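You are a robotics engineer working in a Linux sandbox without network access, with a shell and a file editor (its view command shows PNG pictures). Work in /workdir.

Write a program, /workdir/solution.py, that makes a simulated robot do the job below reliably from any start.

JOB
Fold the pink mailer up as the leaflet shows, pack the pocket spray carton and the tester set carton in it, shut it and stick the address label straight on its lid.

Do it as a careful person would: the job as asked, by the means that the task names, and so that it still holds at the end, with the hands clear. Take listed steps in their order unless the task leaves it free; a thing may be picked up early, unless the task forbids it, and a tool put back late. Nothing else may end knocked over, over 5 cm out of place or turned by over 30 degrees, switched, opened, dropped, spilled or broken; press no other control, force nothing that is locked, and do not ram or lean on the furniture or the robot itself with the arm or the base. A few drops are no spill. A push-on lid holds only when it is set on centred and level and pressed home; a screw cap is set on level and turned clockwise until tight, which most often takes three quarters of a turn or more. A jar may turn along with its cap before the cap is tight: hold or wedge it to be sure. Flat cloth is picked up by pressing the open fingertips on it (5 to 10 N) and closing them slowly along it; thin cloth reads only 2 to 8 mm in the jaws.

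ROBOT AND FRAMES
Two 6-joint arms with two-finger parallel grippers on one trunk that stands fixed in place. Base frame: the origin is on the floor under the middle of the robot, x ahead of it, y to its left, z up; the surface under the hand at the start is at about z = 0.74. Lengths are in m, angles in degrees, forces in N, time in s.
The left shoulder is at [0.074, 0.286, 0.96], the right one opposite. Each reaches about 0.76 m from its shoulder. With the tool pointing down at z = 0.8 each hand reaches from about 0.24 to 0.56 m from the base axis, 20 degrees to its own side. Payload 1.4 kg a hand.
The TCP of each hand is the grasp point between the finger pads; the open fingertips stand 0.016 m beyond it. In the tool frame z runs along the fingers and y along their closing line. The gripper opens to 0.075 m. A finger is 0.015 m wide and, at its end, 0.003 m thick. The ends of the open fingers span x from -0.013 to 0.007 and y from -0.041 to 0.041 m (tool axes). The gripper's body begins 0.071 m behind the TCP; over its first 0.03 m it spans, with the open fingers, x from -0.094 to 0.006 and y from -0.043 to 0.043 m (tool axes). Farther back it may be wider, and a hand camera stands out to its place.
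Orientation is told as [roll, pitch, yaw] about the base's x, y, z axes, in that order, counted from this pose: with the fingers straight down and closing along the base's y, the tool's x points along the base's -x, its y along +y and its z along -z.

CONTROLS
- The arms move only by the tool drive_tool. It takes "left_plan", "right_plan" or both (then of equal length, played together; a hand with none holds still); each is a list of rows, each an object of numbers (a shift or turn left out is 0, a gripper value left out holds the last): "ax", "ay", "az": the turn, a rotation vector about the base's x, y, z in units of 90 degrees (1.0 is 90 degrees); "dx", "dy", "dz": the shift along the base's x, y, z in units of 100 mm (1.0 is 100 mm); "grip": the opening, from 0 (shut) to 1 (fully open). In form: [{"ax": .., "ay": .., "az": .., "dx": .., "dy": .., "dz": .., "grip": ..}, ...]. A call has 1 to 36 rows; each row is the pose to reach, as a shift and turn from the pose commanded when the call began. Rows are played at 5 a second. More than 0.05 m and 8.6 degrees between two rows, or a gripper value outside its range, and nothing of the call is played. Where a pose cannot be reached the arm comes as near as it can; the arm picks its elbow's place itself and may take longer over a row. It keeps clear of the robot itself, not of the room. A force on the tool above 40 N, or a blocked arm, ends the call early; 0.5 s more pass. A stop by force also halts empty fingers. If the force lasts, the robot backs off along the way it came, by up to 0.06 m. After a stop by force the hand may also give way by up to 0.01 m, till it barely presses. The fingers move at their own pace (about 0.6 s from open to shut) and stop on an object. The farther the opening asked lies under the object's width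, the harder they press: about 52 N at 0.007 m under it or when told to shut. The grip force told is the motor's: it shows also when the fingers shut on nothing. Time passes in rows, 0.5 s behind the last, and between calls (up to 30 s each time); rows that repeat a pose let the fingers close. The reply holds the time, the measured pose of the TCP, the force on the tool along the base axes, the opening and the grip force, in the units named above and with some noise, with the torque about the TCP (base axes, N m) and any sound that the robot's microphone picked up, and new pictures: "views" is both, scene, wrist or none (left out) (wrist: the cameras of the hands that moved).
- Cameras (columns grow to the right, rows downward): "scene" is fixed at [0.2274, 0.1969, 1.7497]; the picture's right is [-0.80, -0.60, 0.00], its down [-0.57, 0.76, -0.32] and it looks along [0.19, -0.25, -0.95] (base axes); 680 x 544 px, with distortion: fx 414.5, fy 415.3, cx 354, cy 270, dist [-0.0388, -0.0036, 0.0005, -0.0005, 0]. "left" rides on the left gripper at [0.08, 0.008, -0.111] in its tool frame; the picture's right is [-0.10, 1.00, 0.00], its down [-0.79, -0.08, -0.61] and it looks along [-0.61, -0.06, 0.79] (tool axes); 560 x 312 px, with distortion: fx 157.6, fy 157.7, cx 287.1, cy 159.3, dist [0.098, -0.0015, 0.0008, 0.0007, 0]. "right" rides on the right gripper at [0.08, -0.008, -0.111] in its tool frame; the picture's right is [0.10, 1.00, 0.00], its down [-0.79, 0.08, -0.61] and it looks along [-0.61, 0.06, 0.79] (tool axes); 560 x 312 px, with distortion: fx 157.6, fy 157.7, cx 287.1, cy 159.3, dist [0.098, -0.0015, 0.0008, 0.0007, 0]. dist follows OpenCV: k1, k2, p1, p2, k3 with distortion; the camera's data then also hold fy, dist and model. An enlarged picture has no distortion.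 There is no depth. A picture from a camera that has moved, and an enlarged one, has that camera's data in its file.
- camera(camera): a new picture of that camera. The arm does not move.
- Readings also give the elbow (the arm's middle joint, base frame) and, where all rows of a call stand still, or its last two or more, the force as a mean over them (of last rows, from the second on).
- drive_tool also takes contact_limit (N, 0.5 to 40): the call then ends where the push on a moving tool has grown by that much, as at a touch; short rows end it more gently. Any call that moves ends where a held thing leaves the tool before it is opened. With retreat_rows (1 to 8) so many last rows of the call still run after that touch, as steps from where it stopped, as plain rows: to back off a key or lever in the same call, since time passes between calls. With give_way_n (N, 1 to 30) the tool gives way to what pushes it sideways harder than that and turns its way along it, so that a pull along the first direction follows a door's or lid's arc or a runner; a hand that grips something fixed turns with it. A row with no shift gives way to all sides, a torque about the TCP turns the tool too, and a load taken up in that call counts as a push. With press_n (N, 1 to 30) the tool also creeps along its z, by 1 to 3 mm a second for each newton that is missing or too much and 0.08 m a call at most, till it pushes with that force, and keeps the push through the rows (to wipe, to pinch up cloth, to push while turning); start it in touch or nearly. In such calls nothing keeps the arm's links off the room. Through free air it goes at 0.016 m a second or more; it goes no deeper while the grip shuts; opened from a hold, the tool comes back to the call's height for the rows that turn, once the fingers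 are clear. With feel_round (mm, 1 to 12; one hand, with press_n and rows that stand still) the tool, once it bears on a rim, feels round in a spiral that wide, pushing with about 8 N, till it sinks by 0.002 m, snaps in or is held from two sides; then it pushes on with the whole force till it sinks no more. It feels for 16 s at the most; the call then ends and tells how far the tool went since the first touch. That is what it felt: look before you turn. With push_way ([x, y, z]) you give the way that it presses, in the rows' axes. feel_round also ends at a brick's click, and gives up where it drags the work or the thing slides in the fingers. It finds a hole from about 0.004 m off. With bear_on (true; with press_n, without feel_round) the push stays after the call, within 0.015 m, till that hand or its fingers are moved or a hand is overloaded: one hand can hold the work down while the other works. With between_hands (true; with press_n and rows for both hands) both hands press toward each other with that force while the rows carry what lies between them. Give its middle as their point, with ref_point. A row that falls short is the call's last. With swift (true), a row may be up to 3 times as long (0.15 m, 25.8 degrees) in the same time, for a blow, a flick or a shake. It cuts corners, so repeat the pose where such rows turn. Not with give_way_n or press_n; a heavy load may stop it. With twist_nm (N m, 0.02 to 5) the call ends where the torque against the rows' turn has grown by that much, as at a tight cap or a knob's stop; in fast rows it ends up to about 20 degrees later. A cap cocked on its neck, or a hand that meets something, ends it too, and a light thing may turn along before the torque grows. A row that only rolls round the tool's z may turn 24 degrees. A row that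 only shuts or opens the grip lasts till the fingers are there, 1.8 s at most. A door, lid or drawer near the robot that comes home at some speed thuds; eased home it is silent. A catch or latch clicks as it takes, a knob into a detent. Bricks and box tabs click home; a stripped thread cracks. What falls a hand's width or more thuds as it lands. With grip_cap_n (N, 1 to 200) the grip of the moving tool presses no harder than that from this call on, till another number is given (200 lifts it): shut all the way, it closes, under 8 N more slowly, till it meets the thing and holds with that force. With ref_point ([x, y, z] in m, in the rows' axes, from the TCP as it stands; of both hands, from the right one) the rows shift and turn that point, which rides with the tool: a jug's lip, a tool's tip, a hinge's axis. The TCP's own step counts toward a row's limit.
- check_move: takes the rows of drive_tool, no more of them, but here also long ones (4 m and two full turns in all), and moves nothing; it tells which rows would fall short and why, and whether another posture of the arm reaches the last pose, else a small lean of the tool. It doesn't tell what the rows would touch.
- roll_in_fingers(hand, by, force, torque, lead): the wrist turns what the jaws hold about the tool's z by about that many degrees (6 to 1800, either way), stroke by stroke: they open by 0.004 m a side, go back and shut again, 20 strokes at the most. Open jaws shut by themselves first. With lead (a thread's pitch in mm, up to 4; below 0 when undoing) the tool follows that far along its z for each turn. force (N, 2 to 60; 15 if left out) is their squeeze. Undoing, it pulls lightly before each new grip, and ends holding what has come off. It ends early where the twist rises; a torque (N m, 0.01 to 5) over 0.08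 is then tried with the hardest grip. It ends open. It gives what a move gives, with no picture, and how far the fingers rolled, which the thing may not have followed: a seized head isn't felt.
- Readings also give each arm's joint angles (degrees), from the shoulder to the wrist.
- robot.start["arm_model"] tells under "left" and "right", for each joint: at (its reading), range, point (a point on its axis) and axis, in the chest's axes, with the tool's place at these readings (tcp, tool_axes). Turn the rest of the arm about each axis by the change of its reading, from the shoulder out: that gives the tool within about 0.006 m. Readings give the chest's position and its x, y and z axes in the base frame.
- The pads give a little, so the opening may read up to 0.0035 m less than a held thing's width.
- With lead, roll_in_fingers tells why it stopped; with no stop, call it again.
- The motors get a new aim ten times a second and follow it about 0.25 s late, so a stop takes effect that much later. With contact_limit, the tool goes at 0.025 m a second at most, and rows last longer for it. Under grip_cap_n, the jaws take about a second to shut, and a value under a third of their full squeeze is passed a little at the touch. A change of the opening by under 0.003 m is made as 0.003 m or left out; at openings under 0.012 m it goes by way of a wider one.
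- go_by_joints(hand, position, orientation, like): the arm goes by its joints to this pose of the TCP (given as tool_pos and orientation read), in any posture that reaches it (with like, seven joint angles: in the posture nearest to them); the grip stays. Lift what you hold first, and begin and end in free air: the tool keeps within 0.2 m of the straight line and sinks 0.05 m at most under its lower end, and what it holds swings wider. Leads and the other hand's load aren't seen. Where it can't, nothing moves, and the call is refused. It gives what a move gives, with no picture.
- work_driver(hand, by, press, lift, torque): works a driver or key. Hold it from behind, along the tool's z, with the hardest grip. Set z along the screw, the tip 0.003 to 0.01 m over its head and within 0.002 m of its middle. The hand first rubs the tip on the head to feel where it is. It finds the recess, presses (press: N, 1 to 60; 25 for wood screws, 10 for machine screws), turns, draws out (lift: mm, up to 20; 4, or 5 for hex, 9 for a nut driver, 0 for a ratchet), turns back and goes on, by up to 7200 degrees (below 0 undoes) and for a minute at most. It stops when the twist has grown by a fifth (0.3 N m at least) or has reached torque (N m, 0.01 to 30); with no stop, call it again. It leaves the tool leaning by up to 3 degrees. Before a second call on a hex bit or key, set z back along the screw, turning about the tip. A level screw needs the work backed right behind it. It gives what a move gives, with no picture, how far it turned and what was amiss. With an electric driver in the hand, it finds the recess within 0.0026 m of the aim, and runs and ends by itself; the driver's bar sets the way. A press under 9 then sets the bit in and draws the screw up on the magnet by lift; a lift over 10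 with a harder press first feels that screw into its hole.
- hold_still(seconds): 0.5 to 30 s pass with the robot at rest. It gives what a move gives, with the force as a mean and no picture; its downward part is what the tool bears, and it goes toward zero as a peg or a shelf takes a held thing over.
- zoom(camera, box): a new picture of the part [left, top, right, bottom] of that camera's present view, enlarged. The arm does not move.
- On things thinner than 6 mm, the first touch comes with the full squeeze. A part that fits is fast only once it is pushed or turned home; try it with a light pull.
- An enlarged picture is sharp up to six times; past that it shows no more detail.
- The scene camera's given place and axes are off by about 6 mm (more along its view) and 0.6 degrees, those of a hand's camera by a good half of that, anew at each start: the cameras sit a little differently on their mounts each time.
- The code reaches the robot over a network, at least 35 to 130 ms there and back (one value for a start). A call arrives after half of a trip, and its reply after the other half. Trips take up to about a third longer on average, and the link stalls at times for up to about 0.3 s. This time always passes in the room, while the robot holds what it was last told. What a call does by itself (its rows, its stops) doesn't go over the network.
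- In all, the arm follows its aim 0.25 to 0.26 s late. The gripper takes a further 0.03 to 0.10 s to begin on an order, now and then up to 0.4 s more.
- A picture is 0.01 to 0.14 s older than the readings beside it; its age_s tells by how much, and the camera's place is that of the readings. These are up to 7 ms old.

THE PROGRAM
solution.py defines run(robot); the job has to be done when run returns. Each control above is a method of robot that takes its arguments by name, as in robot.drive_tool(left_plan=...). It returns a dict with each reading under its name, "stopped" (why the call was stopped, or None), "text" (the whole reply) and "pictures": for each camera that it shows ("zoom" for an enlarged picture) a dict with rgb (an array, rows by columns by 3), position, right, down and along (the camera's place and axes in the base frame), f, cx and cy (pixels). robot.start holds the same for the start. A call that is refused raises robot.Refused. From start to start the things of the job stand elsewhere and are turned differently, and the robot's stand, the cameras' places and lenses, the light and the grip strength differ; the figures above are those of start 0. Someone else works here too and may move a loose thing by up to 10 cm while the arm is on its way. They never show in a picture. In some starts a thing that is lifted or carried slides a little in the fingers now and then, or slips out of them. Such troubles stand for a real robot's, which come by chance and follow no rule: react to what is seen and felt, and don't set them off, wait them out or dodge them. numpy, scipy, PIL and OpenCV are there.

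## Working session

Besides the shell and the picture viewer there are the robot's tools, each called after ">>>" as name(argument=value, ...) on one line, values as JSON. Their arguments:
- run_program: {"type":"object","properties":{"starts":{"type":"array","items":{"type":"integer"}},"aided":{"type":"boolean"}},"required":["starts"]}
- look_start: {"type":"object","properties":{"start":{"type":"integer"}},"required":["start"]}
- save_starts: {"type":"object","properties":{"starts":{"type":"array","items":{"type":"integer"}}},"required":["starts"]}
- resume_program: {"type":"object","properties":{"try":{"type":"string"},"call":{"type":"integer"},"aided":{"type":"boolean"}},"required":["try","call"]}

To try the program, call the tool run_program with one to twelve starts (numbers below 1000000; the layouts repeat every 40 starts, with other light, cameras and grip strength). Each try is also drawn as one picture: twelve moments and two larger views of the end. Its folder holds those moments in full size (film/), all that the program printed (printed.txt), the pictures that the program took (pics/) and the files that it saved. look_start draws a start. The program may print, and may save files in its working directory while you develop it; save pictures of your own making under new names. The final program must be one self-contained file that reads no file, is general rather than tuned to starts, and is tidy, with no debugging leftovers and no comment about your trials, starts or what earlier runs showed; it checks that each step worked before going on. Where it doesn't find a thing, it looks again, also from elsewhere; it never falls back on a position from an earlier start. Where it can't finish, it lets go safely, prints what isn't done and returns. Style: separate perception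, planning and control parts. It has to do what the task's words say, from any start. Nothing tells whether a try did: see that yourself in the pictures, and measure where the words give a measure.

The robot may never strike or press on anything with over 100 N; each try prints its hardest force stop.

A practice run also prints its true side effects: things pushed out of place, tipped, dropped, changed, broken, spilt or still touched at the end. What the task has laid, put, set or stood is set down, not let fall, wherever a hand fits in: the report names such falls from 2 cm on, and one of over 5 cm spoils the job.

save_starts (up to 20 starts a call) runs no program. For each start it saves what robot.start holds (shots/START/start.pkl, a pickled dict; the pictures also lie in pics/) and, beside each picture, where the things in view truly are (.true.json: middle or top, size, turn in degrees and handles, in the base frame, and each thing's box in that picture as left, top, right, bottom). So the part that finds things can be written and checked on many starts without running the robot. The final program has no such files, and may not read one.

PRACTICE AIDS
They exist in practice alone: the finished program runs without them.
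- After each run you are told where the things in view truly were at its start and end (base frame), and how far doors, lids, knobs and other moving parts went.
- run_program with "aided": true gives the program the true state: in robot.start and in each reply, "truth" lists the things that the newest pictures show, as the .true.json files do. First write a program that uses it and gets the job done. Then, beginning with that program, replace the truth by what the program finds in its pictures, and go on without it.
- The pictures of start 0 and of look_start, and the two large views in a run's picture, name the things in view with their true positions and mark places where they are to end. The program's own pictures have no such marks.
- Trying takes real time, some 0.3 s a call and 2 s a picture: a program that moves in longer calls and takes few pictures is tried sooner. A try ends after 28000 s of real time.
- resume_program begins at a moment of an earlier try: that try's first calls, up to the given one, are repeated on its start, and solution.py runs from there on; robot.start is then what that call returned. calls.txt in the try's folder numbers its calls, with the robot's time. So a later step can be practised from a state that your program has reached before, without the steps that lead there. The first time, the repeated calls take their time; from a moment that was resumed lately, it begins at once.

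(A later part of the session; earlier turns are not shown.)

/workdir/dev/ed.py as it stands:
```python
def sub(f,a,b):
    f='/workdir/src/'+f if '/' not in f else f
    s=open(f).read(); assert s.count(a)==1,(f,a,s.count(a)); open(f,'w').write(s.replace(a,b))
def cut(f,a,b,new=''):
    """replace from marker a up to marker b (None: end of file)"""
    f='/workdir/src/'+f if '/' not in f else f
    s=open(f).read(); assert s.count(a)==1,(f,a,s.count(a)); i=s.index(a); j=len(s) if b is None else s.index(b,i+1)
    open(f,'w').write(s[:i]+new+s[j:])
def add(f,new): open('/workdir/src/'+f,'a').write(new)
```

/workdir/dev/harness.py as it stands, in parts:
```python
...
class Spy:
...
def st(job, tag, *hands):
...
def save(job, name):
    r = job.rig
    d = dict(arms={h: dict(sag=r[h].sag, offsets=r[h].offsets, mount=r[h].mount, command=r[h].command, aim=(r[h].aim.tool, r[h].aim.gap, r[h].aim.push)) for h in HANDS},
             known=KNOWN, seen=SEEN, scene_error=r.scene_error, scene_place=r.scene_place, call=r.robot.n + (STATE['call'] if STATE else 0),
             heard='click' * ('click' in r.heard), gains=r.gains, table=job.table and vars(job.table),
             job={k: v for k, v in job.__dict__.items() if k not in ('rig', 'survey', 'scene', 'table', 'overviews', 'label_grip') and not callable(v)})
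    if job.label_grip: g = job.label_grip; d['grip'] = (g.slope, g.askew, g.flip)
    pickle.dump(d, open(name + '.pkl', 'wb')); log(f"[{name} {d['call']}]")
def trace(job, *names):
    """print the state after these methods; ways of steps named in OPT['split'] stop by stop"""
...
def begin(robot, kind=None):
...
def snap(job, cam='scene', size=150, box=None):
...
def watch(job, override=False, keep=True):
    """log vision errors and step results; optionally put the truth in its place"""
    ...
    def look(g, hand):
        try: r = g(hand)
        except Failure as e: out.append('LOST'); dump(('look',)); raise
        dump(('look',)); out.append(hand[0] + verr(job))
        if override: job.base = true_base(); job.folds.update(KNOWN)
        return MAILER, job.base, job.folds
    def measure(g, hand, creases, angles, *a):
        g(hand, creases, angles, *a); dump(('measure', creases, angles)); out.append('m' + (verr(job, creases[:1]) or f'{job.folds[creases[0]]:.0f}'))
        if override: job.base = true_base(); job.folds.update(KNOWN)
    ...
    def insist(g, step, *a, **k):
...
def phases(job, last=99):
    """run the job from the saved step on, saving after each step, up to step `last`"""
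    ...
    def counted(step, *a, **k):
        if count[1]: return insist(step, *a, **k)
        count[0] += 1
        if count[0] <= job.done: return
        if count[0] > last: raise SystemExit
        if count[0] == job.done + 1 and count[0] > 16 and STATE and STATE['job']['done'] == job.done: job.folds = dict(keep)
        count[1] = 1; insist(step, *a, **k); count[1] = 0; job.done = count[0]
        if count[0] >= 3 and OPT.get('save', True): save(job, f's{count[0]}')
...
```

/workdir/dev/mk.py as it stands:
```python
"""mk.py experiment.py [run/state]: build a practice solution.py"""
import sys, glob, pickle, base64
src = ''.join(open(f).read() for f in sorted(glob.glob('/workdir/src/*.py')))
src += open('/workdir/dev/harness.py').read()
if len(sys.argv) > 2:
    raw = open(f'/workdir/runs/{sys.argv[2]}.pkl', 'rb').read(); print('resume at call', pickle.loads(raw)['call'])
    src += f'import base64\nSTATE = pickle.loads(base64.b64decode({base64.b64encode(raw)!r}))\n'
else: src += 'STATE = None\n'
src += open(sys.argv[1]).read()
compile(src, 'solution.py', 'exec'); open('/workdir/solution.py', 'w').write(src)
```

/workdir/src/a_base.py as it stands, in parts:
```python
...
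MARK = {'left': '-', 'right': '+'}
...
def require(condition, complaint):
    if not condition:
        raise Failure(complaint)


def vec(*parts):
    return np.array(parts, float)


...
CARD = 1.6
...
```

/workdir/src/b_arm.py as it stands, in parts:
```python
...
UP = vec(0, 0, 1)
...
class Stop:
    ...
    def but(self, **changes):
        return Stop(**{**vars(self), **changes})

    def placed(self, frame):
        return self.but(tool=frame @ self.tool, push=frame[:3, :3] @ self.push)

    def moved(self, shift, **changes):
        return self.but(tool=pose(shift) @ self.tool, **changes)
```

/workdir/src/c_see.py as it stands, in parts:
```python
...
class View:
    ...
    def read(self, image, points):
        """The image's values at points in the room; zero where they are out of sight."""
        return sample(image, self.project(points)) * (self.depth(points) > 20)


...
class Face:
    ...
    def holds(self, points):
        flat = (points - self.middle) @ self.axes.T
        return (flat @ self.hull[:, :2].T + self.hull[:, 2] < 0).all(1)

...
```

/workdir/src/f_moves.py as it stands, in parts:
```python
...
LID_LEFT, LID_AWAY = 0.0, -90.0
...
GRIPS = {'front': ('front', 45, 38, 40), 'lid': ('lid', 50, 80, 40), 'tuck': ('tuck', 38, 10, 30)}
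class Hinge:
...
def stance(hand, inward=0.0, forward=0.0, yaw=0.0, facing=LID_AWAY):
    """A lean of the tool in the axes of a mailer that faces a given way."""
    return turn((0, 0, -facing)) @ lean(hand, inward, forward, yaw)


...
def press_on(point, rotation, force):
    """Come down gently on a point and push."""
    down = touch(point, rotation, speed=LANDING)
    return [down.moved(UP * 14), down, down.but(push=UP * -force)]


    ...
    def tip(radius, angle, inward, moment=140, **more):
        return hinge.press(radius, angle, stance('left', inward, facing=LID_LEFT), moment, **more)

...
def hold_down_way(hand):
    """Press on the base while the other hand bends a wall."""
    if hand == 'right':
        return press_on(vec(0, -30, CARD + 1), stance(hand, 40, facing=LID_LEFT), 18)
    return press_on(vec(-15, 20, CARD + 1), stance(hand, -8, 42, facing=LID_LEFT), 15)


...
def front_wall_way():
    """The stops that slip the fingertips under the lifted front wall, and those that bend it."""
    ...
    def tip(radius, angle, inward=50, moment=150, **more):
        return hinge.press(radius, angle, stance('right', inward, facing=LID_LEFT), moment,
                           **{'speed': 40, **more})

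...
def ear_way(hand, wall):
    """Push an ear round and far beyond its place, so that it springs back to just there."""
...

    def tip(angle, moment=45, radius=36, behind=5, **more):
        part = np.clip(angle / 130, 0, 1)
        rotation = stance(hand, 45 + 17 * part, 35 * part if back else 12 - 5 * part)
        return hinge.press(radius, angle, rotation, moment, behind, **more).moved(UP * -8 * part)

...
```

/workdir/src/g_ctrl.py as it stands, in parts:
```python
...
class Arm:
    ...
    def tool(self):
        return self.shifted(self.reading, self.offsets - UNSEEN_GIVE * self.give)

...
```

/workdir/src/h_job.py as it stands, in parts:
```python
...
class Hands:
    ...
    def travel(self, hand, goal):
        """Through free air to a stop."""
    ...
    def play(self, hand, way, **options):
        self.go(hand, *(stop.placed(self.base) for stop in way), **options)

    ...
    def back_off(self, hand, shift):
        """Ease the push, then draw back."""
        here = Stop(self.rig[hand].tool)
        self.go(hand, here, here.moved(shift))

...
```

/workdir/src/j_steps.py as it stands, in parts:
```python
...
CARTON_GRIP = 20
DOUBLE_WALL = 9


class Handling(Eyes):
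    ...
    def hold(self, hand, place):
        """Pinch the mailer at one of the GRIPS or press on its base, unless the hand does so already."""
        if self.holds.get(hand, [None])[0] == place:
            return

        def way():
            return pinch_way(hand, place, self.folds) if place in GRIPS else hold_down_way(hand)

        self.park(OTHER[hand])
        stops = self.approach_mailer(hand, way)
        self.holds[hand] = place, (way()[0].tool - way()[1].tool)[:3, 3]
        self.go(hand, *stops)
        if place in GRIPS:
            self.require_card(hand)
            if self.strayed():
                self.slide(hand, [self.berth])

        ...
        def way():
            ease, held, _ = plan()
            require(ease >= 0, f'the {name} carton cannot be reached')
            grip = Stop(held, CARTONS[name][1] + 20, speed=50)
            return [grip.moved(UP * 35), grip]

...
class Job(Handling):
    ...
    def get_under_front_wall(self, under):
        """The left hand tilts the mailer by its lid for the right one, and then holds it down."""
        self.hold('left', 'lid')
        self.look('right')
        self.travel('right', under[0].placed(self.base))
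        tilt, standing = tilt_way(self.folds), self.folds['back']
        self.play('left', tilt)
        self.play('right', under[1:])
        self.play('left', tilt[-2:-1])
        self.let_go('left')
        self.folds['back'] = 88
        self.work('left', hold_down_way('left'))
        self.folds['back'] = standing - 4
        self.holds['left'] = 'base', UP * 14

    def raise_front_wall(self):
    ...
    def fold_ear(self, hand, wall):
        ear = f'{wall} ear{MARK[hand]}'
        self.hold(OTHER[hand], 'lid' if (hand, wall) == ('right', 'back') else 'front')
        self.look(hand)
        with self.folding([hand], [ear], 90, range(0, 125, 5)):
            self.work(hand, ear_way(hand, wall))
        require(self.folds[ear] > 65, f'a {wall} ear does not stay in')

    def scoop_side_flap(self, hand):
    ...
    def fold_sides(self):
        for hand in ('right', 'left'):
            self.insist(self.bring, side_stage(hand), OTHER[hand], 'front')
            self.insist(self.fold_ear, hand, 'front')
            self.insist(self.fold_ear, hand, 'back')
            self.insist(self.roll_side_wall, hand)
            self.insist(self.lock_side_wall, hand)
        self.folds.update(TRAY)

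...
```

```bash
cd /workdir; sed -n 1,60p src/a_base.py | grep -n "HALF\|WALL\|CARD\|TUCK\|LID\|WING\|BITE\|LABEL\|FEEDER\|CARTONS\|TIP" | cut -c1-170; grep -n "def hand_balls" -A16 src/b_arm.py; grep -n "def lean" -A8 src/b_arm.py; grep -n "class Stop" -A28 src/b_arm.py; grep -n "^PANELS\|def make_panels\|Panel(" src/a_base.py | cut -c1-200
cat > dev/x2.py <<'E'
def run(robot):
    job = begin(robot); watch(job); OPT['stop'] = True; OPT['verbose'] = True
    under, bend = front_wall_way()
    job.get_under_front_wall(under); st(job, 'under', 'right', 'left'); save(job, 'u')
    job.play('right', bend[:9]); st(job, '135', 'right', 'left')
    job.play('right', bend[9:10]); st(job, '154', 'right', 'left'); snap(job, size=100); snap(job, 'left'); snap(job, 'right')
    job.back_off('left', job.rig['left'].tool[:3, 2] * -50); st(job, 'off', 'right', 'left')
    job.play('right', [bend[9].but(rest=2)]); st(job, '154', 'right', 'left')
    job.play('right', bend[11:12]); st(job, '154b', 'right', 'left')
    job.play('right', bend[12:]); st(job, 'end', 'right', 'left')
E
python dev/mk.py dev/x2.py 092_start6/s4
```

```text
113:def hand_balls(gap):
114-    """Balls (x, y, z, radius) in tool axes that fill the hand and its camera."""
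115-    finger = [(1, 12, 5.5), (-3, 0, 8), (-4, -15, 11), (-22, -16, 10), (-8, -36, 14),
116-              (-36, -36, 14), (-9, -55, 16), (-42, -55, 16), (-78, -55, 15)]
117-    wide = max(43, gap / 2 + 28) - 15
118-    return np.array(
119-        [(x, s * (gap / 2 + radius * (0.4 - z / 110)), z, radius)
120-         for x, z, radius in finger for s in (1, -1)]
121-        + [(x, y, -73, 16) for x in (-80, -56, -32, -8) for y in (-wide, 0, wide)]
122-        + [(-44, 0, -105, 31), (-44, 0, -132, 31), (*WRIST, 46),
123-           (25, 0, -100, 12), (55, 0, -112, 12), (85, 0, -118, 24)])
124-
125-
126-def arm_balls(hand, tools, on_hand):
127-    """For a stack of tool poses, the centres and radii of balls that fill hand and forearm."""
128-    knee, end, _ = arm_places(hand, joints_for(hand, tools))
129-    forearm = end[:, None] + (knee - end)[:, None] * np.linspace(0, 1, 6)[:, None]
71:def lean(hand, inward=0.0, forward=0.0, yaw=0.0):
72-    """Tool axes with the fingers tilted from straight down towards the middle and ahead."""
73-    s = SIDE[hand]
74-    return turn((-s * inward, 0, 0)) @ turn((0, -forward, 0)) @ turn((0, 0, s * yaw)) @ DOWN
75-
76-
77-def within_reach(hand, tool, room=8):
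78-    """The pose, drawn towards the arm's own place as far as is needed to reach it."""
79-    way = unit((vec(300, SIDE[hand] * 280, 0) - tool[:3, 3]) * (1, 1, 0))
141:class Stop:
142-    """A point on a hand's way: pose, opening, the force to exert, speed to it and rest there."""
143-
144-    def __init__(self, tool=None, gap=None, push=(0, 0, 0), speed=120.0, rest=0.0):
145-        self.tool, self.gap, self.push = tool, gap, np.asarray(push, float)
146-        self.speed, self.rest = speed, rest
147-
148-    def but(self, **changes):
149-        return Stop(**{**vars(self), **changes})
150-
151-    def placed(self, frame):
152-        return self.but(tool=frame @ self.tool, push=frame[:3, :3] @ self.push)
153-
154-    def moved(self, shift, **changes):
155-        return self.but(tool=pose(shift) @ self.tool, **changes)
144:        'base': Panel(None, (0, 0), (0, 0), both_sides([(HALF_U, -HALF_V), (HALF_U, HALF_V)])),
145:        'front': Panel('base', (0, -HALF_V), (-1, 0), both_sides(
147:        'back': Panel('base', (0, HALF_V), (1, 0), both_sides([(85, HALF_V), (85, LID_V)])),
148:        'lid': Panel('back', (0, LID_V), (1, 0), both_sides([(78, LID_V), (78, TUCK_V)])),
149:        'tuck': Panel('lid', (0, TUCK_V), (1, 0), both_sides(
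156:            panels[name + mark] = Panel(parent, (s * outline[0][0], 0), (0, -s),
171:PANELS = mailer_panels()
resume at call 167
```

>>> resume_program(try="092_start6", call=167, aided=true)

```text
start 6: the program ran to its end; ended at 366 s after 49 calls; force stops 0; side effects: none; picture: runs/101_start6/film.png
truly, at the start (base frame, m): pink mailer middle [0.34, 0.003, 0.741], turned -76.0 degrees; pocket spray carton middle [0.274, 0.252, 0.749], turned 51.0 degrees; pink mailer inside top [0.344, 0.004, 0.743], turned -76.0 degrees; tester set carton middle [0.448, 0.224, 0.748], turned 4.0 degrees; address label middle [0.449, -0.347, 0.815], turned -73.0 degrees; pink mailer left wall top middle [0.305, 0.147, 0.741], turned to 0.0 degrees (shut 90.0, open 0.0); pink mailer left inner wall middle [0.297, 0.177, 0.741], turned to 0.0 degrees (shut 90.0, open 0.0); pink mailer left outer wall middle [0.312, 0.116, 0.741], turned to -0.0 degrees (shut 90.0, open 0.0); pink mailer left front ear middle [0.238, 0.087, 0.741], turned to -0.0 degrees (shut 90.0, open 0.0); pink mailer left back ear middle [0.391, 0.125, 0.741], turned to 0.0 degrees (shut 90.0, open 0.0); pink mailer right front ear middle [0.289, -0.12, 0.741], turned to 0.0 degrees (shut 90.0, open 0.0); pink mailer front wall middle [0.263, -0.017, 0.741], turned to 0.0 degrees (shut 90.0, open 0.0); pink mailer left lid wing middle [0.472, 0.137, 0.741], turned to 0.0 degrees (shut 90.0, open 0.0); pink mailer right outer wall middle [0.368, -0.111, 0.741], turned to 0.0 degrees (shut 90.0, open 0.0); pink mailer back wall middle [0.419, 0.022, 0.741], turned to -0.0 degrees (shut 90.0, open 0.0); pink mailer right wall top middle [0.376, -0.142, 0.741], turned to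 -0.0 degrees (shut 90.0, open 0.0)
truly, at the end (base frame, m): pink mailer middle [0.412, 0.004, 0.741], turned 2.0 degrees; pocket spray carton middle [0.265, 0.279, 0.749], turned -1.0 degrees; pink mailer inside top [0.412, 0.008, 0.742], turned 2.0 degrees; tester set carton middle [0.578, 0.274, 0.748], turned 0.0 degrees; address label middle [0.449, -0.347, 0.815], turned -73.0 degrees; pink mailer front wall middle [0.414, -0.05, 0.77], turned to 85.0 degrees (shut 90.0, open 0.0); pink mailer left front ear middle [0.308, -0.054, 0.769], turned to -0.8 degrees (shut 90.0, open 0.0); pink mailer back wall middle [0.41, 0.063, 0.769], turned to 73.7 degrees (shut 90.0, open 0.0); pink mailer left outer wall middle [0.296, 0.0, 0.741], turned to 0.1 degrees (shut 90.0, open 0.0); pink mailer left back ear middle [0.304, 0.059, 0.768], turned to -1.0 degrees (shut 90.0, open 0.0); pink mailer lid middle [0.41, 0.085, 0.845], turned to 0.5 degrees (shut 90.0, open 0.0); pink mailer left wall top middle [0.264, -0.002, 0.741], turned to -0.1 degrees (shut 90.0, open 0.0); pink mailer left lid wing middle [0.311, 0.082, 0.846], turned to 0.0 degrees (shut 90.0, open 0.0); pink mailer right front ear middle [0.521, -0.046, 0.769], turned to -0.8 degrees (shut 90.0, open 0.0); pink mailer left inner wall middle [0.233, -0.003, 0.741], turned to -0.0 degrees (shut 90.0, open 0.0); pink mailer right back ear middle [0.517, 0.067, 0.768], turned to -1.0 degrees (shut 90.0, open 0.0)
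truly, parts that move: pink mailer left wall top turns from 90 (shut) to 0 (open) degrees: 0 at the start, -0.1 to 0 on the way, -0.1 at the end; pink mailer left inner wall turns from 90 (shut) to 0 (open) degrees: 0 at the start, 0 to 0 on the way, -0 at the end; pink mailer left outer wall turns from 90 (shut) to 0 (open) degrees: -0 at the start, -0 to 0.2 on the way, 0.1 at the end; pink mailer left front ear turns from 90 (shut) to 0 (open) degrees: -0 at the start, -8.4 to 0.7 on the way, -0.8 at the end; pink mailer left back ear turns from 90 (shut) to 0 (open) degrees: 0 at the start, -1 to 0 on the way, -1 at the end; pink mailer right front ear turns from 90 (shut) to 0 (open) degrees: 0 at the start, -8.4 to 0.1 on the way, -0.8 at the end; pink mailer front wall turns from 90 (shut) to 0 (open) degrees: 0 at the start, 0 to 142.4 on the way, 85 at the end; pink mailer left lid wing turns from 90 (shut) to 0 (open) degrees: 0 at the start, 0 to 0 on the way, 0 at the end
under: r[24 -97 4] lag[-2 2 0] F[0 1 0] g0 l[-12 15 10] lag[-3 5 -8] F[1 0 -18] g0 box[-10 4 0]y0 B=74 F=19
[u 194]
135: r[22 -24 35] lag[0 2 1] F[-1 3 -2] g0 l[-12 15 10] lag[-3 5 -8] F[1 0 -18] g0 box[-10 4 0]y0 F=131
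154: r[23 -22 33] lag[-1 10 -9] F[0 8 -10] g0 l[-12 16 10] lag[-3 4 -7] F[1 0 -18] g0 box[-10 4 0]y0 F=137 fe+=-2 fe-=-2
off: r[24 -14 31] lag[-2 2 -7] F[0 5 -8] g0 l[-44 8 42] lag[-2 3 4] F[-2 2 2] g0 box[-10 9 0]y3 F=141 fe+=-6 fe-=-6
154: r[24 -13 31] lag[-2 2 -6] F[0 5 -8] g0 l[-44 8 42] lag[-2 3 5] F[-2 2 2] g0 box[-10 9 0]y3 
154b: r[24 -6 31] lag[-2 -4 -5] F[-1 2 -7] g0 l[-45 8 42] lag[-1 3 5] F[-2 2 2] g0 box[-10 15 0]y3 fe+=-8 fe-=-8
end: r[21 -105 68] lag[1 -1 4] F[0 -1 1] g0 l[-45 8 42] lag[-1 3 5] F[-2 2 2] g0 box[-12 24 0]y5 F=85 fe+=-1 fe-=-1
```

View /workdir/runs/101_start6/snaps.png

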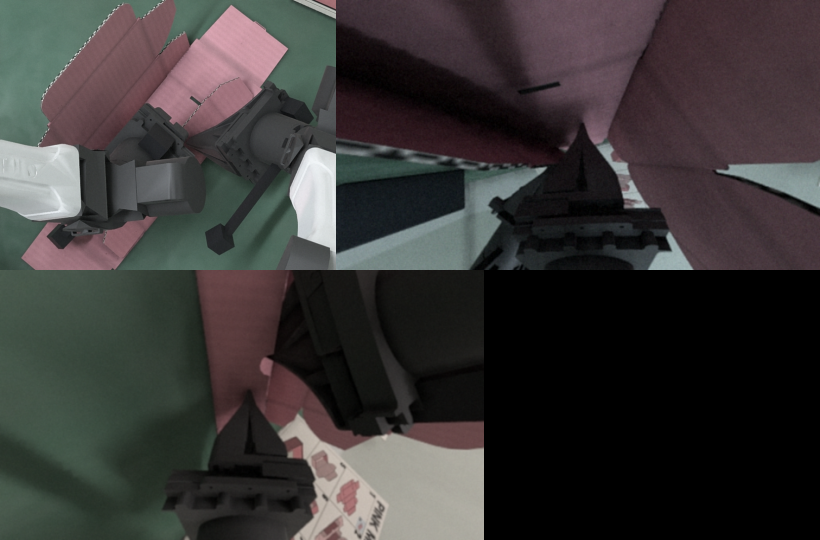

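```bash
cd /workdir; sed -n 100,171p src/a_base.py
```

```text
def dot(a, b):
    return (a * b).sum(-1)


def arc(centre, radius, first, last, count):
    return [(centre[0] + radius * cosd(a), centre[1] + radius * sind(a))
            for a in np.linspace(first, last, count)]


def along_edges(polygon, spacing):
    """Evenly spaced points on a polygon's edges, with the direction of their edge."""
    points, ways = [], []
    for a, b in zip(polygon, np.roll(polygon, -1, 0)):
        count = max(1, round(np.linalg.norm(b - a) / spacing))
        points += [a + (b - a) * (k + 0.5) / count for k in range(count)]
        ways += [unit(b - a)] * count
    return np.array(points), np.array(ways)


# ============================================================== the mailer's shape

CARD = 1.6
HALF_U, HALF_V = 87.0, 51.3
WALL = 58.5
EAR_U, WING_U = 84.2, 77.2
TOP_U, INNER_U, FLAP_END = 145.5, 151.4, 208.3
LID_V, TUCK_V, TUCK_END = 109.7, 209.4, 262.5


class Panel:
    """One flat piece of the blank and the crease that joins it to its parent."""

    def __init__(self, parent, pivot, axis, outline):
        self.parent = parent
        self.pivot, self.axis = vec(*pivot, CARD / 2), vec(*axis, 0)
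        self.outline = np.array([(u, v, CARD / 2) for u, v in outline])


def mailer_panels():
    """The panels by name; '+' marks those on the +u side and '-' those opposite."""
    def both_sides(half):
        return half + [(-u, v) for u, v in half[::-1]]

    panels = {
        'base': Panel(None, (0, 0), (0, 0), both_sides([(HALF_U, -HALF_V), (HALF_U, HALF_V)])),
        'front': Panel('base', (0, -HALF_V), (-1, 0), both_sides(
            arc((0, -LID_V), 11, 75, 0, 4) + [(85, -LID_V), (85, -HALF_V)])),
        'back': Panel('base', (0, HALF_V), (1, 0), both_sides([(85, HALF_V), (85, LID_V)])),
        'lid': Panel('back', (0, LID_V), (1, 0), both_sides([(78, LID_V), (78, TUCK_V)])),
        'tuck': Panel('lid', (0, TUCK_V), (1, 0), both_sides(
            [(73, TUCK_V)] + arc((53, TUCK_END - 20), 20, 0, 90, 5)))}
    ear = [(EAR_U, 54), (127, 54), (131.3, 58), (131.3, 92), (106, 107), (EAR_U, 108.5)]
    wing = [(WING_U, 112.5), (86, 114), (92, 116.5), (102, 123.3), (113, 134.7), (122, 146.7),
            (127.3, 155.5), (127.3, 187), (WING_U, 204.5)]
    for mark, s in (('+', 1), ('-', -1)):
        def add(name, parent, outline):
            panels[name + mark] = Panel(parent, (s * outline[0][0], 0), (0, -s),
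                                        [(s * u, v) for u, v in outline])

        def strip(u0, v0, u1, v1):
            return [(u0, -v0), (u1, -v1), (u1, v1), (u0, v0)]

        add('front ear', 'front', [(u, -v) for u, v in ear])
        add('back ear', 'back', ear)
        add('outer', 'base', strip(HALF_U, 52.5, TOP_U, 52.5))
        add('top', 'outer' + mark, strip(TOP_U, 48.7, INNER_U, 48.7))
        add('inner', 'top' + mark, strip(INNER_U, 48.3, FLAP_END, 45.5))
        add('wing', 'lid', wing)
    return panels


PANELS = mailer_panels()
```

```bash
cd /workdir; cat > /tmp/e.py <<'E'
exec(open('/workdir/dev/ed.py').read())
sub('f_moves.py', """    return press_on(vec(-15, 20, CARD + 1), stance(hand, -8, 42, facing=LID_LEFT), 15)
""", """    way = press_on(vec(-15, 37, CARD + 1), stance(hand, -13, 42, facing=LID_LEFT), 15)
    return [way[0].moved((0, -18, 8)), *way]
""")
sub('j_steps.py', """        self.holds['left'] = 'base', UP * 14
""", """        self.holds['left'] = 'base', vec(0, -18, 22)
""")
sub('j_steps.py', """        self.holds[hand] = place, (way()[0].tool - way()[1].tool)[:3, 3]
""", """        self.holds[hand] = place, (way()[0].tool - way()[1 if place in GRIPS else -1].tool)[:3, 3]
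""")
E
python /tmp/e.py
cat > dev/x2.py <<'E'
def run(robot):
    job = begin(robot); watch(job); OPT['stop'] = True; OPT['verbose'] = True
    play = job.play
    def traced(hand, way, **k):
        if len(way) == len(front_wall_way()[1]) and hand == 'right' and job.done == 4:
            play(hand, way[:10]); st(job, '154', 'right', 'left'); play(hand, way[10:12]); st(job, '154b', 'right', 'left'); play(hand, way[12:])
        else: play(hand, way, **k)
    job.play = traced
    trace(job, 'scoop_side_flap', 'seat_tab')
    phases(job, 15)
E
python dev/mk.py dev/x2.py 092_start6/s4
```

```text
resume at call 167
```

>>> resume_program(try="092_start6", call=167, aided=true)

```text
start 6: the program ran to its end; ended at 660 s after 191 calls; force stops 0; side effects: none; picture: runs/102_start6/film.png
truly, at the start (base frame, m): pink mailer middle [0.34, 0.003, 0.741], turned -76.0 degrees; pocket spray carton middle [0.274, 0.252, 0.749], turned 51.0 degrees; pink mailer inside top [0.344, 0.004, 0.743], turned -76.0 degrees; tester set carton middle [0.448, 0.224, 0.748], turned 4.0 degrees; address label middle [0.449, -0.347, 0.815], turned -73.0 degrees; pink mailer left wall top middle [0.305, 0.147, 0.741], turned to 0.0 degrees (shut 90.0, open 0.0); pink mailer left inner wall middle [0.297, 0.177, 0.741], turned to 0.0 degrees (shut 90.0, open 0.0); pink mailer left outer wall middle [0.312, 0.116, 0.741], turned to -0.0 degrees (shut 90.0, open 0.0); pink mailer left front ear middle [0.238, 0.087, 0.741], turned to -0.0 degrees (shut 90.0, open 0.0); pink mailer left back ear middle [0.391, 0.125, 0.741], turned to 0.0 degrees (shut 90.0, open 0.0); pink mailer right front ear middle [0.289, -0.12, 0.741], turned to 0.0 degrees (shut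 90.0, open 0.0); pink mailer front wall middle [0.263, -0.017, 0.741], turned to 0.0 degrees (shut 90.0, open 0.0); pink mailer left lid wing middle [0.472, 0.137, 0.741], turned to 0.0 degrees (shut 90.0, open 0.0); pink mailer right outer wall middle [0.368, -0.111, 0.741], turned to 0.0 degrees (shut 90.0, open 0.0); pink mailer back wall middle [0.419, 0.022, 0.741], turned to -0.0 degrees (shut 90.0, open 0.0); pink mailer right wall top middle [0.376, -0.142, 0.741], turned to -0.0 degrees (shut 90.0, open 0.0)
truly, at the end (base frame, m): pink mailer middle [0.415, 0.093, 0.741], turned -91.0 degrees; pocket spray carton middle [0.265, 0.279, 0.749], turned -1.0 degrees; pink mailer inside top [0.419, 0.093, 0.742], turned -91.0 degrees; tester set carton middle [0.578, 0.274, 0.748], turned 0.0 degrees; address label middle [0.449, -0.347, 0.815], turned -73.0 degrees; pink mailer left lid wing middle [0.469, 0.191, 0.85], turned to 0.0 degrees (shut 90.0, open 0.0); pink mailer left inner wall middle [0.417, 0.235, 0.781], turned to 0.6 degrees (shut 90.0, open 0.0); pink mailer left front ear middle [0.387, 0.179, 0.769], turned to 84.8 degrees (shut 90.0, open 0.0); pink mailer left back ear middle [0.445, 0.178, 0.769], turned to 86.8 degrees (shut 90.0, open 0.0); pink mailer left wall top middle [0.417, 0.238, 0.75], turned to 89.1 degrees (shut 90.0, open 0.0); pink mailer left outer wall middle [0.417, 0.209, 0.744], turned to 5.5 degrees (shut 90.0, open 0.0); pink mailer lid middle [0.467, 0.092, 0.85], turned to 0.7 degrees (shut 90.0, open 0.0); pink mailer tuck flap middle [0.467, 0.092, 0.925], turned to 0.4 degrees (shut 90.0, open 0.0); pink mailer front wall middle [0.363, 0.094, 0.77], turned to 89.1 degrees (shut 90.0, open 0.0); pink mailer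 back wall middle [0.467, 0.092, 0.771], turned to 89.2 degrees (shut 90.0, open 0.0); pink mailer right wall top middle [0.414, 0.008, 0.8], turned to 94.8 degrees (shut 90.0, open 0.0)
truly, parts that move: pink mailer left wall top turns from 90 (shut) to 0 (open) degrees: 0 at the start, -0.1 to 155 on the way, 89.1 at the end; pink mailer left inner wall turns from 90 (shut) to 0 (open) degrees: 0 at the start, 0 to 13.5 on the way, 0.6 at the end; pink mailer left outer wall turns from 90 (shut) to 0 (open) degrees: -0 at the start, -0.1 to 23.4 on the way, 5.5 at the end; pink mailer left front ear turns from 90 (shut) to 0 (open) degrees: -0 at the start, -21.2 to 143.5 on the way, 84.8 at the end; pink mailer left back ear turns from 90 (shut) to 0 (open) degrees: 0 at the start, -1 to 146.9 on the way, 86.8 at the end; pink mailer right front ear turns from 90 (shut) to 0 (open) degrees: 0 at the start, -21.2 to 154.8 on the way, 89.4 at the end; pink mailer front wall turns from 90 (shut) to 0 (open) degrees: 0 at the start, 0 to 145.2 on the way, 89.1 at the end; pink mailer left lid wing turns from 90 (shut) to 0 (open) degrees: 0 at the start, 0 to 0 on the way, 0 at the end
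154: r[22 -19 30] lag[0 7 -5] F[1 7 -9] g0 l[-8 34 10] lag[-7 3 -7] F[-1 0 -16] g0 box[-12 5 0]y0 B=74 F=143 fe+=-14 fe-=-14
154b: r[22 -17 28] lag[0 8 -3] F[0 6 -9] g0 l[-8 35 10] lag[-7 2 -7] F[-1 0 -16] g0 box[-12 5 0]y0 F=145 fe+=-21 fe-=-21
raise_front_wall l<1,-0,-0> r<-4,2,-0 B79/89> m<-0,0,0 F84/86> F=86 fe+=-8 fe-=-8
[s5 211]
bring l front(420,90,-90) l<-0,0,0> F=90
[s6 223]
fold_ear r front r<-5,-2,0> m<-5,-2,0 fe+90/92> fe+=92
[s7 235]
fold_ear r back l<-3,-4,-0> r<-5,-2,-0> m<-4,-2,-1 be+90/85> B=88 be+=85 F=86 L=2
[s8 258]
scoop_side_flap: r[157 -11 63] lag[-3 -2 2] F[-1 0 0] g0 box[0 2 2]y0t1 i+=5 o+=40 t+=6
seat_tab: r[89 -46 83] lag[1 0 3] F[1 -1 1] g24 box[3 3 0]y0 be+=89 F=83 fe+=89 i+=100 o+=90 t+=79
roll_side_wall r r<-4,-2,-0> !!STOP@271(stopped in row 29 (right hand): the held thing left the tool; the comm) m<-2,-2,0 o+90/90> 
[s9 284]
lock_side_wall r r<-2,-0,-0> !(heard: click) F=88 i+=84 t+=95
[s10 293]
bring r front(413,99,-90) r<-4,-2,0> F=90
[s11 305]
fold_ear l front l<-2,-4,-1> m<-1,-4,-1 fe-90/85> fe-=85
[s12 317]
fold_ear l back l<-1,-4,-1> m<-1,-4,-0 fe-90/68 be-85/87> be-=87 fe-=68
[s13 329]
scoop_side_flap: l[-163 -9 59] lag[9 -4 6] F[3 -1 1] g0 box[0 6 1]y0t1 F=87 fe-=71 i-=13 o-=17 t-=39
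FAIL roll_side_wall l: a side wall does not stay up l<-1,-4,-0 fe-90/68> CLEAR@343(the fingers missed the side wall) m<-4,-4,0 o-25/6 t-25/89 i-25/1> F=89 fe-=85 i-=1 o-=6 t-=89
```

```bash
cd /workdir; cat > dev/x2.py <<'E'
def run(robot):
    job = begin(robot); watch(job); OPT['stop'] = True; OPT['verbose'] = True; hand = 'left'
    job.look(hand); way = ear_way(hand, 'back')
    job.travel(hand, way[0].placed(job.base)); st(job, 'start', hand)
    for k, s in enumerate(way[1:], 1):
        job.play(hand, [s])
        if k > 6: st(job, str(k), hand)
        if k in (11, 13): snap(job, size=100); snap(job, 'right')
E
python dev/mk.py dev/x2.py 102_start6/s12
```

```text
resume at call 317
```

>>> resume_program(try="102_start6", call=317, aided=true)

```text
start 6: the program ran to its end; ended at 625 s after 51 calls; force stops 0; side effects: order box front is still touched; picture: runs/103_start6/film.png
truly, at the start (base frame, m): pink mailer middle [0.34, 0.003, 0.741], turned -76.0 degrees; pocket spray carton middle [0.274, 0.252, 0.749], turned 51.0 degrees; pink mailer inside top [0.344, 0.004, 0.743], turned -76.0 degrees; tester set carton middle [0.448, 0.224, 0.748], turned 4.0 degrees; address label middle [0.449, -0.347, 0.815], turned -73.0 degrees; pink mailer left wall top middle [0.305, 0.147, 0.741], turned to 0.0 degrees (shut 90.0, open 0.0); pink mailer left inner wall middle [0.297, 0.177, 0.741], turned to 0.0 degrees (shut 90.0, open 0.0); pink mailer left outer wall middle [0.312, 0.116, 0.741], turned to -0.0 degrees (shut 90.0, open 0.0); pink mailer left front ear middle [0.238, 0.087, 0.741], turned to -0.0 degrees (shut 90.0, open 0.0); pink mailer left back ear middle [0.391, 0.125, 0.741], turned to 0.0 degrees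 (shut 90.0, open 0.0); pink mailer right front ear middle [0.289, -0.12, 0.741], turned to 0.0 degrees (shut 90.0, open 0.0); pink mailer front wall middle [0.263, -0.017, 0.741], turned to 0.0 degrees (shut 90.0, open 0.0); pink mailer left lid wing middle [0.472, 0.137, 0.741], turned to 0.0 degrees (shut 90.0, open 0.0); pink mailer right outer wall middle [0.368, -0.111, 0.741], turned to 0.0 degrees (shut 90.0, open 0.0); pink mailer back wall middle [0.419, 0.022, 0.741], turned to -0.0 degrees (shut 90.0, open 0.0); pink mailer right wall top middle [0.376, -0.142, 0.741], turned to -0.0 degrees (shut 90.0, open 0.0)
truly, at the end (base frame, m): pink mailer middle [0.413, 0.093, 0.741], turned -91.0 degrees; pocket spray carton middle [0.265, 0.279, 0.749], turned -1.0 degrees; tester set carton middle [0.578, 0.274, 0.748], turned 0.0 degrees; address label middle [0.449, -0.347, 0.815], turned -73.0 degrees; pink mailer front wall middle [0.362, 0.093, 0.77], turned to 90.3 degrees (shut 90.0, open 0.0); pink mailer left lid wing middle [0.466, 0.191, 0.85], turned to 0.0 degrees (shut 90.0, open 0.0); pink mailer right inner wall middle [0.411, 0.012, 0.771], turned to 84.5 degrees (shut 90.0, open 0.0); pink mailer right wall top middle [0.411, 0.008, 0.8], turned to 94.8 degrees (shut 90.0, open 0.0); pink mailer left back ear middle [0.443, 0.178, 0.769], turned to 85.3 degrees (shut 90.0, open 0.0); pink mailer right outer wall middle [0.411, 0.005, 0.771], turned to 89.6 degrees (shut 90.0, open 0.0); pink mailer left wall top middle [0.415, 0.241, 0.741], turned to -0.1 degrees (shut 90.0, open 0.0); pink mailer left outer wall middle [0.414, 0.209, 0.741], turned to 0.2 degrees (shut 90.0, open 0.0); pink mailer left front ear middle [0.384, 0.185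, 0.769], turned to 68.3 degrees (shut 90.0, open 0.0); pink mailer left inner wall middle [0.415, 0.272, 0.742], turned to -0.0 degrees (shut 90.0, open 0.0); pink mailer right back ear middle [0.441, 0.008, 0.769], turned to 89.4 degrees (shut 90.0, open 0.0); pink mailer back wall middle [0.464, 0.092, 0.771], turned to 89.2 degrees (shut 90.0, open 0.0)
truly, parts that move: pink mailer left wall top turns from 90 (shut) to 0 (open) degrees: 0 at the start, -0.1 to 0 on the way, -0.1 at the end; pink mailer left inner wall turns from 90 (shut) to 0 (open) degrees: 0 at the start, 0 to 0 on the way, -0 at the end; pink mailer left outer wall turns from 90 (shut) to 0 (open) degrees: -0 at the start, -0 to 0.7 on the way, 0.2 at the end; pink mailer left front ear turns from 90 (shut) to 0 (open) degrees: -0 at the start, -21.2 to 143.5 on the way, 68.3 at the end; pink mailer left back ear turns from 90 (shut) to 0 (open) degrees: 0 at the start, -1 to 143.8 on the way, 85.3 at the end; pink mailer right front ear turns from 90 (shut) to 0 (open) degrees: 0 at the start, -21.2 to 154.8 on the way, 89.5 at the end; pink mailer front wall turns from 90 (shut) to 0 (open) degrees: 0 at the start, 0 to 145.2 on the way, 90.3 at the end; pink mailer left lid wing turns from 90 (shut) to 0 (open) degrees: 0 at the start, 0 to 0 on the way, 0 at the end
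start: l[-120 74 71] lag[0 -1 0] F[0 0 0] g0 box[1 4 0]y1 
7: l[-96 16 23] lag[-3 2 0] F[0 0 0] g0 box[0 4 0]y1 be-=80
8: l[-86 13 22] lag[-3 2 -1] F[0 0 0] g0 box[0 4 0]y1 be-=92
9: l[-77 16 26] lag[-3 0 -5] F[1 0 -1] g0 box[0 4 0]y1 be-=105
10: l[-69 19 25] lag[-1 -1 -5] F[1 1 -1] g0 box[0 4 0]y1 be-=116
11: l[-58 28 24] lag[0 -2 -5] F[1 2 -1] g0 box[0 4 0]y1 be-=144
12: l[-71 23 23] lag[1 -5 -3] F[0 -1 0] g0 box[0 4 0]y1 be-=118 fe-=69
13: l[-81 15 21] lag[-2 0 1] F[-1 1 0] g0 box[0 4 0]y1 be-=102
14: l[-93 14 22] lag[-2 3 1] F[-1 1 0] g0 box[0 4 0]y1 be-=86
15: l[-103 23 27] lag[-3 0 -4] F[-1 0 0] g0 box[0 4 0]y1 
16: l[-122 22 64] lag[-4 2 0] F[-1 0 0] g0 box[0 4 0]y1
```

View /workdir/runs/103_start6/snaps.png

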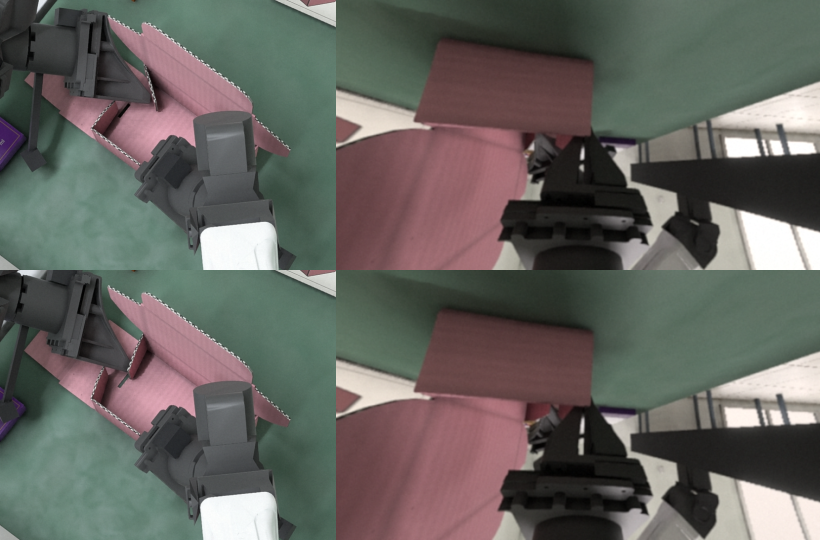

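```bash
cd /workdir; grep -n "^def \|^class " src/c_see.py; sed -n '/^def refine/,/^class Table/p' src/c_see.py
```

```text
9:def hues(rgb, gains=1.0):
16:def white_balance(rgb):
32:class View:
108:def sample(image, pixels):
116:def level_grid(low, high, cell, height):
122:def nudge(values, centre=vec(0, 0, 0)):
127:def flat_shift(values):
131:def solve(misfit, start, spread, scale=np.inf, rounds=3):
151:class Face:
175:class Shape:
204:def around(base, reach):
208:def search(views, shape, yaws, area=WORK_AREA, height=TABLE, folds={}):
237:def agreement(views, shape, base, folds={}):
244:def explained(views, shape, base, folds):
249:def edge_normals(view, points, ways):
255:def strongest_step(steps, allowed, offsets):
265:def match_outline(view, shape, frames, reach):
292:def fit_outline(views, shape, model, spread, reach):
315:def refine(views, shape, base, folds={}, loose={}, reach=14):
325:def locate(views, shape, base, folds={}, loose={}):
337:def was_moved(views, shape, base, folds={}):
345:def fold_evidence(view, base, folds):
364:def fit_fold(views, base, folds, loose, creases, angles):
376:class Table:
405:def camera_place(view, tool, mount):
410:def camera_from_blank(view, base):
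419:def fingertip_pixels(view):
444:class Survey:
def refine(views, shape, base, folds={}, loose={}, reach=14):
    """A closer pose of a thing, its folds with the `loose` ones fitted, and the points that agree."""
    def model(values):
        return base @ flat_shift(values), {**folds, **{
            name: folds.get(name, 0) + change for name, change in zip(loose, values[3:])}}

    values, _, agreed = fit_outline(views, shape, model, [reach / 4, reach / 4, reach / 8, *loose.values()], reach)
    return *model(values), agreed


def locate(views, shape, base, folds={}, loose={}):
    """Pose and folds of a thing last known at `base`, also if it was moved; None if it isn't seen."""
    found = refine(views, shape, base, folds, loose)
    if agreement(views, shape, *found[:2]) < 0.93:
        rough = search(views, shape, yaw_of(base) + np.arange(-36, 37, 6), around(base, 124),
                       base[2, 3], folds)[0]
        other = refine(views, shape, rough, folds, loose)
        if explained(views, shape, *other[:2]) > 1.03 * explained(views, shape, *found[:2]):
            found = other
    return found[:2] if agreement(views, shape, *found[:2]) > 0.7 and found[2] >= 20 else None


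def was_moved(views, shape, base, folds={}):
    """Whether pictures from close by, which may show little of a thing, speak against its pose."""
    spots = shape.points('spots', base, folds)
    votes = np.array([view.read(view.votes(shape.colour), spots) for view in views])
    found, _, agreed = refine(views, shape, base, folds)
    return (votes < 0).sum() > 0.12 * max(abs(votes).sum(), 60) or (agreed > 25 and apart(found, base, 50) > 10)


def fold_evidence(view, base, folds):
    """How well a picture bears out the mailer's shape: the area of the right colour, and its edges."""
    frames = panel_frames(base, folds)
    pixel = view.depth(base[:3, 3]) / view.focal[0]
    area = explained([view], MAILER, base, folds) * pixel ** 2
    points = np.vstack([apply(frames[name], face.edge) for name, face in MAILER.faces.items()])
    ways = np.vstack([face.ways @ frames[name][:3, :3].T for name, face in MAILER.faces.items()])
    seen = view.read(view.clear, points) > 0.99
    for name, face in MAILER.faces.items():
        back = inverse(frames[name])
        seen &= ~face.hides(apply(back, view.frame[:3, 3]), apply(back, points))
    pixels, normals = edge_normals(view, points[seen], ways[seen])
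    once = np.unique(np.round(pixels * pixel / CELL), axis=0, return_index=True)[1]
    pixels, normals = pixels[once], normals[once]
    across = sample(view.light, pixels[:, None] + normals[:, None] * np.arange(-3.0, 4)[:, None])
    steps = abs(across[:, 2:] - across[:, :-2]).max(1)
    return area / 40 + (np.minimum(steps / 0.12, 1) - 0.4).sum()


def fit_fold(views, base, folds, loose, creases, angles):
    """Pose and folds of the mailer when some creases, all alike, may stand at any of these angles."""
    def evidence(fit):
        return sum(fold_evidence(view, *fit) for view in views)

    fits = []
    for place, others in filter(None, [(base, folds), locate(views, MAILER, base, folds, loose)]):
        best = max(((place, {**others, **dict.fromkeys(creases, angle)}) for angle in angles), key=evidence)
        fits += [best, refine(views, MAILER, *best, loose)[:2]]
    return max(fits, key=evidence)


class Table:
```

```bash
cd /workdir; cat > /tmp/e.py <<'E'
exec(open('/workdir/dev/ed.py').read())
sub('f_moves.py', """    def tip(angle, moment=45, radius=36, behind=5, **more):
        part = np.clip(angle / 130, 0, 1)
        rotation = stance(hand, 45 + 17 * part, 35 * part if back else 12 - 5 * part)
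""", """    def tip(angle, moment=45, radius=34 if back else 36, behind=5, **more):
        part = np.clip(angle / 130, 0, 1)
        rotation = stance(hand, 45 + 17 * part, 27 * part if back else 12 - 5 * part)
""")
sub('j_steps.py', """        require(self.folds[ear] > 65, f'a {wall} ear does not stay in')
""", """        require(self.folds[ear] > EAR_IN, f'a {wall} ear does not stay in')

    def fold_ears(self, hand):
        front, back = (f'{wall} ear{MARK[hand]}' for wall in ('front', 'back'))
        if self.folds.get(front, 0) < EAR_IN:
            self.fold_ear(hand, 'front')
        if self.folds.get(back, 0) < EAR_IN:
            self.fold_ear(hand, 'back')
            self.measure([hand], [front], range(0, 125, 5), 20)
        if self.folds[front] < EAR_IN:
            self.fold_ear(hand, 'front')
""")
sub('j_steps.py', """            self.insist(self.fold_ear, hand, 'front')
            self.insist(self.fold_ear, hand, 'back')
""", """            self.insist(self.fold_ears, hand, tries=4)
""")
sub('j_steps.py', "DOUBLE_WALL = 9\n", "DOUBLE_WALL = 9\nEAR_IN = 77\n")
sub('/workdir/dev/harness.py', "count[0] > 16 and", "count[0] > 14 and")
E
python /tmp/e.py
cat > dev/x2.py <<'E'
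def run(robot):
    job = begin(robot); watch(job); OPT['stop'] = True; OPT['verbose'] = True; job.done = 10
    trace(job, 'scoop_side_flap', 'seat_tab')
    phases(job, 99)
E
python dev/mk.py dev/x2.py 102_start6/s12
```

```text
resume at call 317
```

>>> resume_program(try="102_start6", call=317, aided=true)

```text
start 6: the program ran to its end; ended at 926 s after 173 calls; force stops 0; side effects: none; picture: runs/104_start6/film.png
truly, at the start (base frame, m): pink mailer middle [0.34, 0.003, 0.741], turned -76.0 degrees; pocket spray carton middle [0.274, 0.252, 0.749], turned 51.0 degrees; pink mailer inside top [0.344, 0.004, 0.743], turned -76.0 degrees; tester set carton middle [0.448, 0.224, 0.748], turned 4.0 degrees; address label middle [0.449, -0.347, 0.815], turned -73.0 degrees; pink mailer left wall top middle [0.305, 0.147, 0.741], turned to 0.0 degrees (shut 90.0, open 0.0); pink mailer left inner wall middle [0.297, 0.177, 0.741], turned to 0.0 degrees (shut 90.0, open 0.0); pink mailer left outer wall middle [0.312, 0.116, 0.741], turned to -0.0 degrees (shut 90.0, open 0.0); pink mailer left front ear middle [0.238, 0.087, 0.741], turned to -0.0 degrees (shut 90.0, open 0.0); pink mailer left back ear middle [0.391, 0.125, 0.741], turned to 0.0 degrees (shut 90.0, open 0.0); pink mailer right front ear middle [0.289, -0.12, 0.741], turned to 0.0 degrees (shut 90.0, open 0.0); pink mailer front wall middle [0.263, -0.017, 0.741], turned to 0.0 degrees (shut 90.0, open 0.0); pink mailer left lid wing middle [0.472, 0.137, 0.741], turned to 0.0 degrees (shut 90.0, open 0.0); pink mailer right outer wall middle [0.368, -0.111, 0.741], turned to 0.0 degrees (shut 90.0, open 0.0); pink mailer back wall middle [0.419, 0.022, 0.741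], turned to -0.0 degrees (shut 90.0, open 0.0); pink mailer right wall top middle [0.376, -0.142, 0.741], turned to -0.0 degrees (shut 90.0, open 0.0)
truly, at the end (base frame, m): pink mailer middle [0.372, -0.032, 0.741], turned -90.0 degrees; pocket spray carton middle [0.372, -0.033, 0.751], turned -88.0 degrees; pink mailer inside top [0.376, -0.032, 0.742], turned -90.0 degrees; tester set carton middle [0.365, -0.032, 0.769], turned -89.0 degrees; address label middle [0.449, -0.347, 0.815], turned -73.0 degrees; pink mailer left lid wing middle [0.369, 0.041, 0.811], turned to 101.2 degrees (shut 90.0, open 0.0); pink mailer left wall top middle [0.372, 0.053, 0.8], turned to 84.9 degrees (shut 90.0, open 0.0); pink mailer tuck flap middle [0.314, -0.032, 0.854], turned to 40.3 degrees (shut 90.0, open 0.0); pink mailer left outer wall middle [0.372, 0.056, 0.771], turned to 89.6 degrees (shut 90.0, open 0.0); pink mailer left inner wall middle [0.372, 0.05, 0.772], turned to 94.4 degrees (shut 90.0, open 0.0); pink mailer lid middle [0.381, -0.032, 0.828], turned to 54.0 degrees (shut 90.0, open 0.0); pink mailer front wall middle [0.321, -0.032, 0.77], turned to 90.9 degrees (shut 90.0, open 0.0); pink mailer back wall middle [0.423, -0.032, 0.771], turned to 91.2 degrees (shut 90.0, open 0.0); pink mailer right lid wing middle [0.368, -0.106, 0.811], turned to 98.1 degrees (shut 90.0, open 0.0); pink mailer right wall top middle [0.372, -0.116, 0.8], turned to 94.4 degrees (shut 90.0, open 0.0); pink mailer right inner wall middle [0.372, -0.113, 0.771], turned to 84.9 degrees (shut 90.0, open 0.0)
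truly, parts that move: pink mailer left wall top turns from 90 (shut) to 0 (open) degrees: 0 at the start, -0.1 to 99.2 on the way, 84.9 at the end; pink mailer left inner wall turns from 90 (shut) to 0 (open) degrees: 0 at the start, 0 to 108.8 on the way, 94.4 at the end; pink mailer left outer wall turns from 90 (shut) to 0 (open) degrees: -0 at the start, -0 to 90.1 on the way, 89.6 at the end; pink mailer left front ear turns from 90 (shut) to 0 (open) degrees: -0 at the start, -0 to 89.6 on the way, 89.4 at the end; pink mailer left back ear turns from 90 (shut) to 0 (open) degrees: 0 at the start, -0.8 to 147 on the way, 89.4 at the end; pink mailer right front ear turns from 90 (shut) to 0 (open) degrees: 0 at the start, 0 to 0 on the way, 0 at the end; pink mailer front wall turns from 90 (shut) to 0 (open) degrees: 0 at the start, 0 to 91.3 on the way, 90.9 at the end; pink mailer left lid wing turns from 90 (shut) to 0 (open) degrees: 0 at the start, 0 to 170.8 on the way, 101.2 at the end
fold_ears l l<-1,-4,-1> m<-1,-4,-1 be-90/87> m<-1,-4,-1 fe-90/85> be-=87
[s11 335]
scoop_side_flap: l[-160 -12 60] lag[6 -1 5] F[1 -2 1] g0 box[2 1 0]y1 i-=6 o-=37 t-=7
seat_tab: l[-84 -44 81] lag[-1 -2 2] F[0 -2 3] g24 box[2 2 0]y1 be-=89 fe-=89 i-=94 o-=90 t-=85
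roll_side_wall l l<-2,-3,-1> !(heard: click) m<-3,-5,-1 o-90/90> 
[s12 361]
lock_side_wall l 
[s13 363]
pack spray l<-3,-5,-0> sp<-5,4,-0> sp<-4,-1,-0> 
[s14 388]
pack tester l<-3,-4,0> te<-2,3,-0> te<-3,-1,-0> 
[s15 411]
bring r tuck(345,-30,-90) r<-3,-2,0> MOVED r<-3,-0,-0> 
[s16 429]
fold_wing l l<-1,-3,-1> m<-1,-2,0 w-100/102> w-=102
[s17 443]
fold_wing r l<-1,-2,0> r<-1,-6,-0> m<-1,-6,0 w+96/98> w+=98
[s18 468]
fold_tuck l m<-2,-1,0 T34/35> B=91 L=2 T=35
[s19 474]
FAIL shut_lid l: the lid does not stay shut l<-0,-3,0 w-110/101 w+108/98> m<-2,-2,0 L55/54 w-90/101 w+90/98 T90/40> L=54 T=40
```

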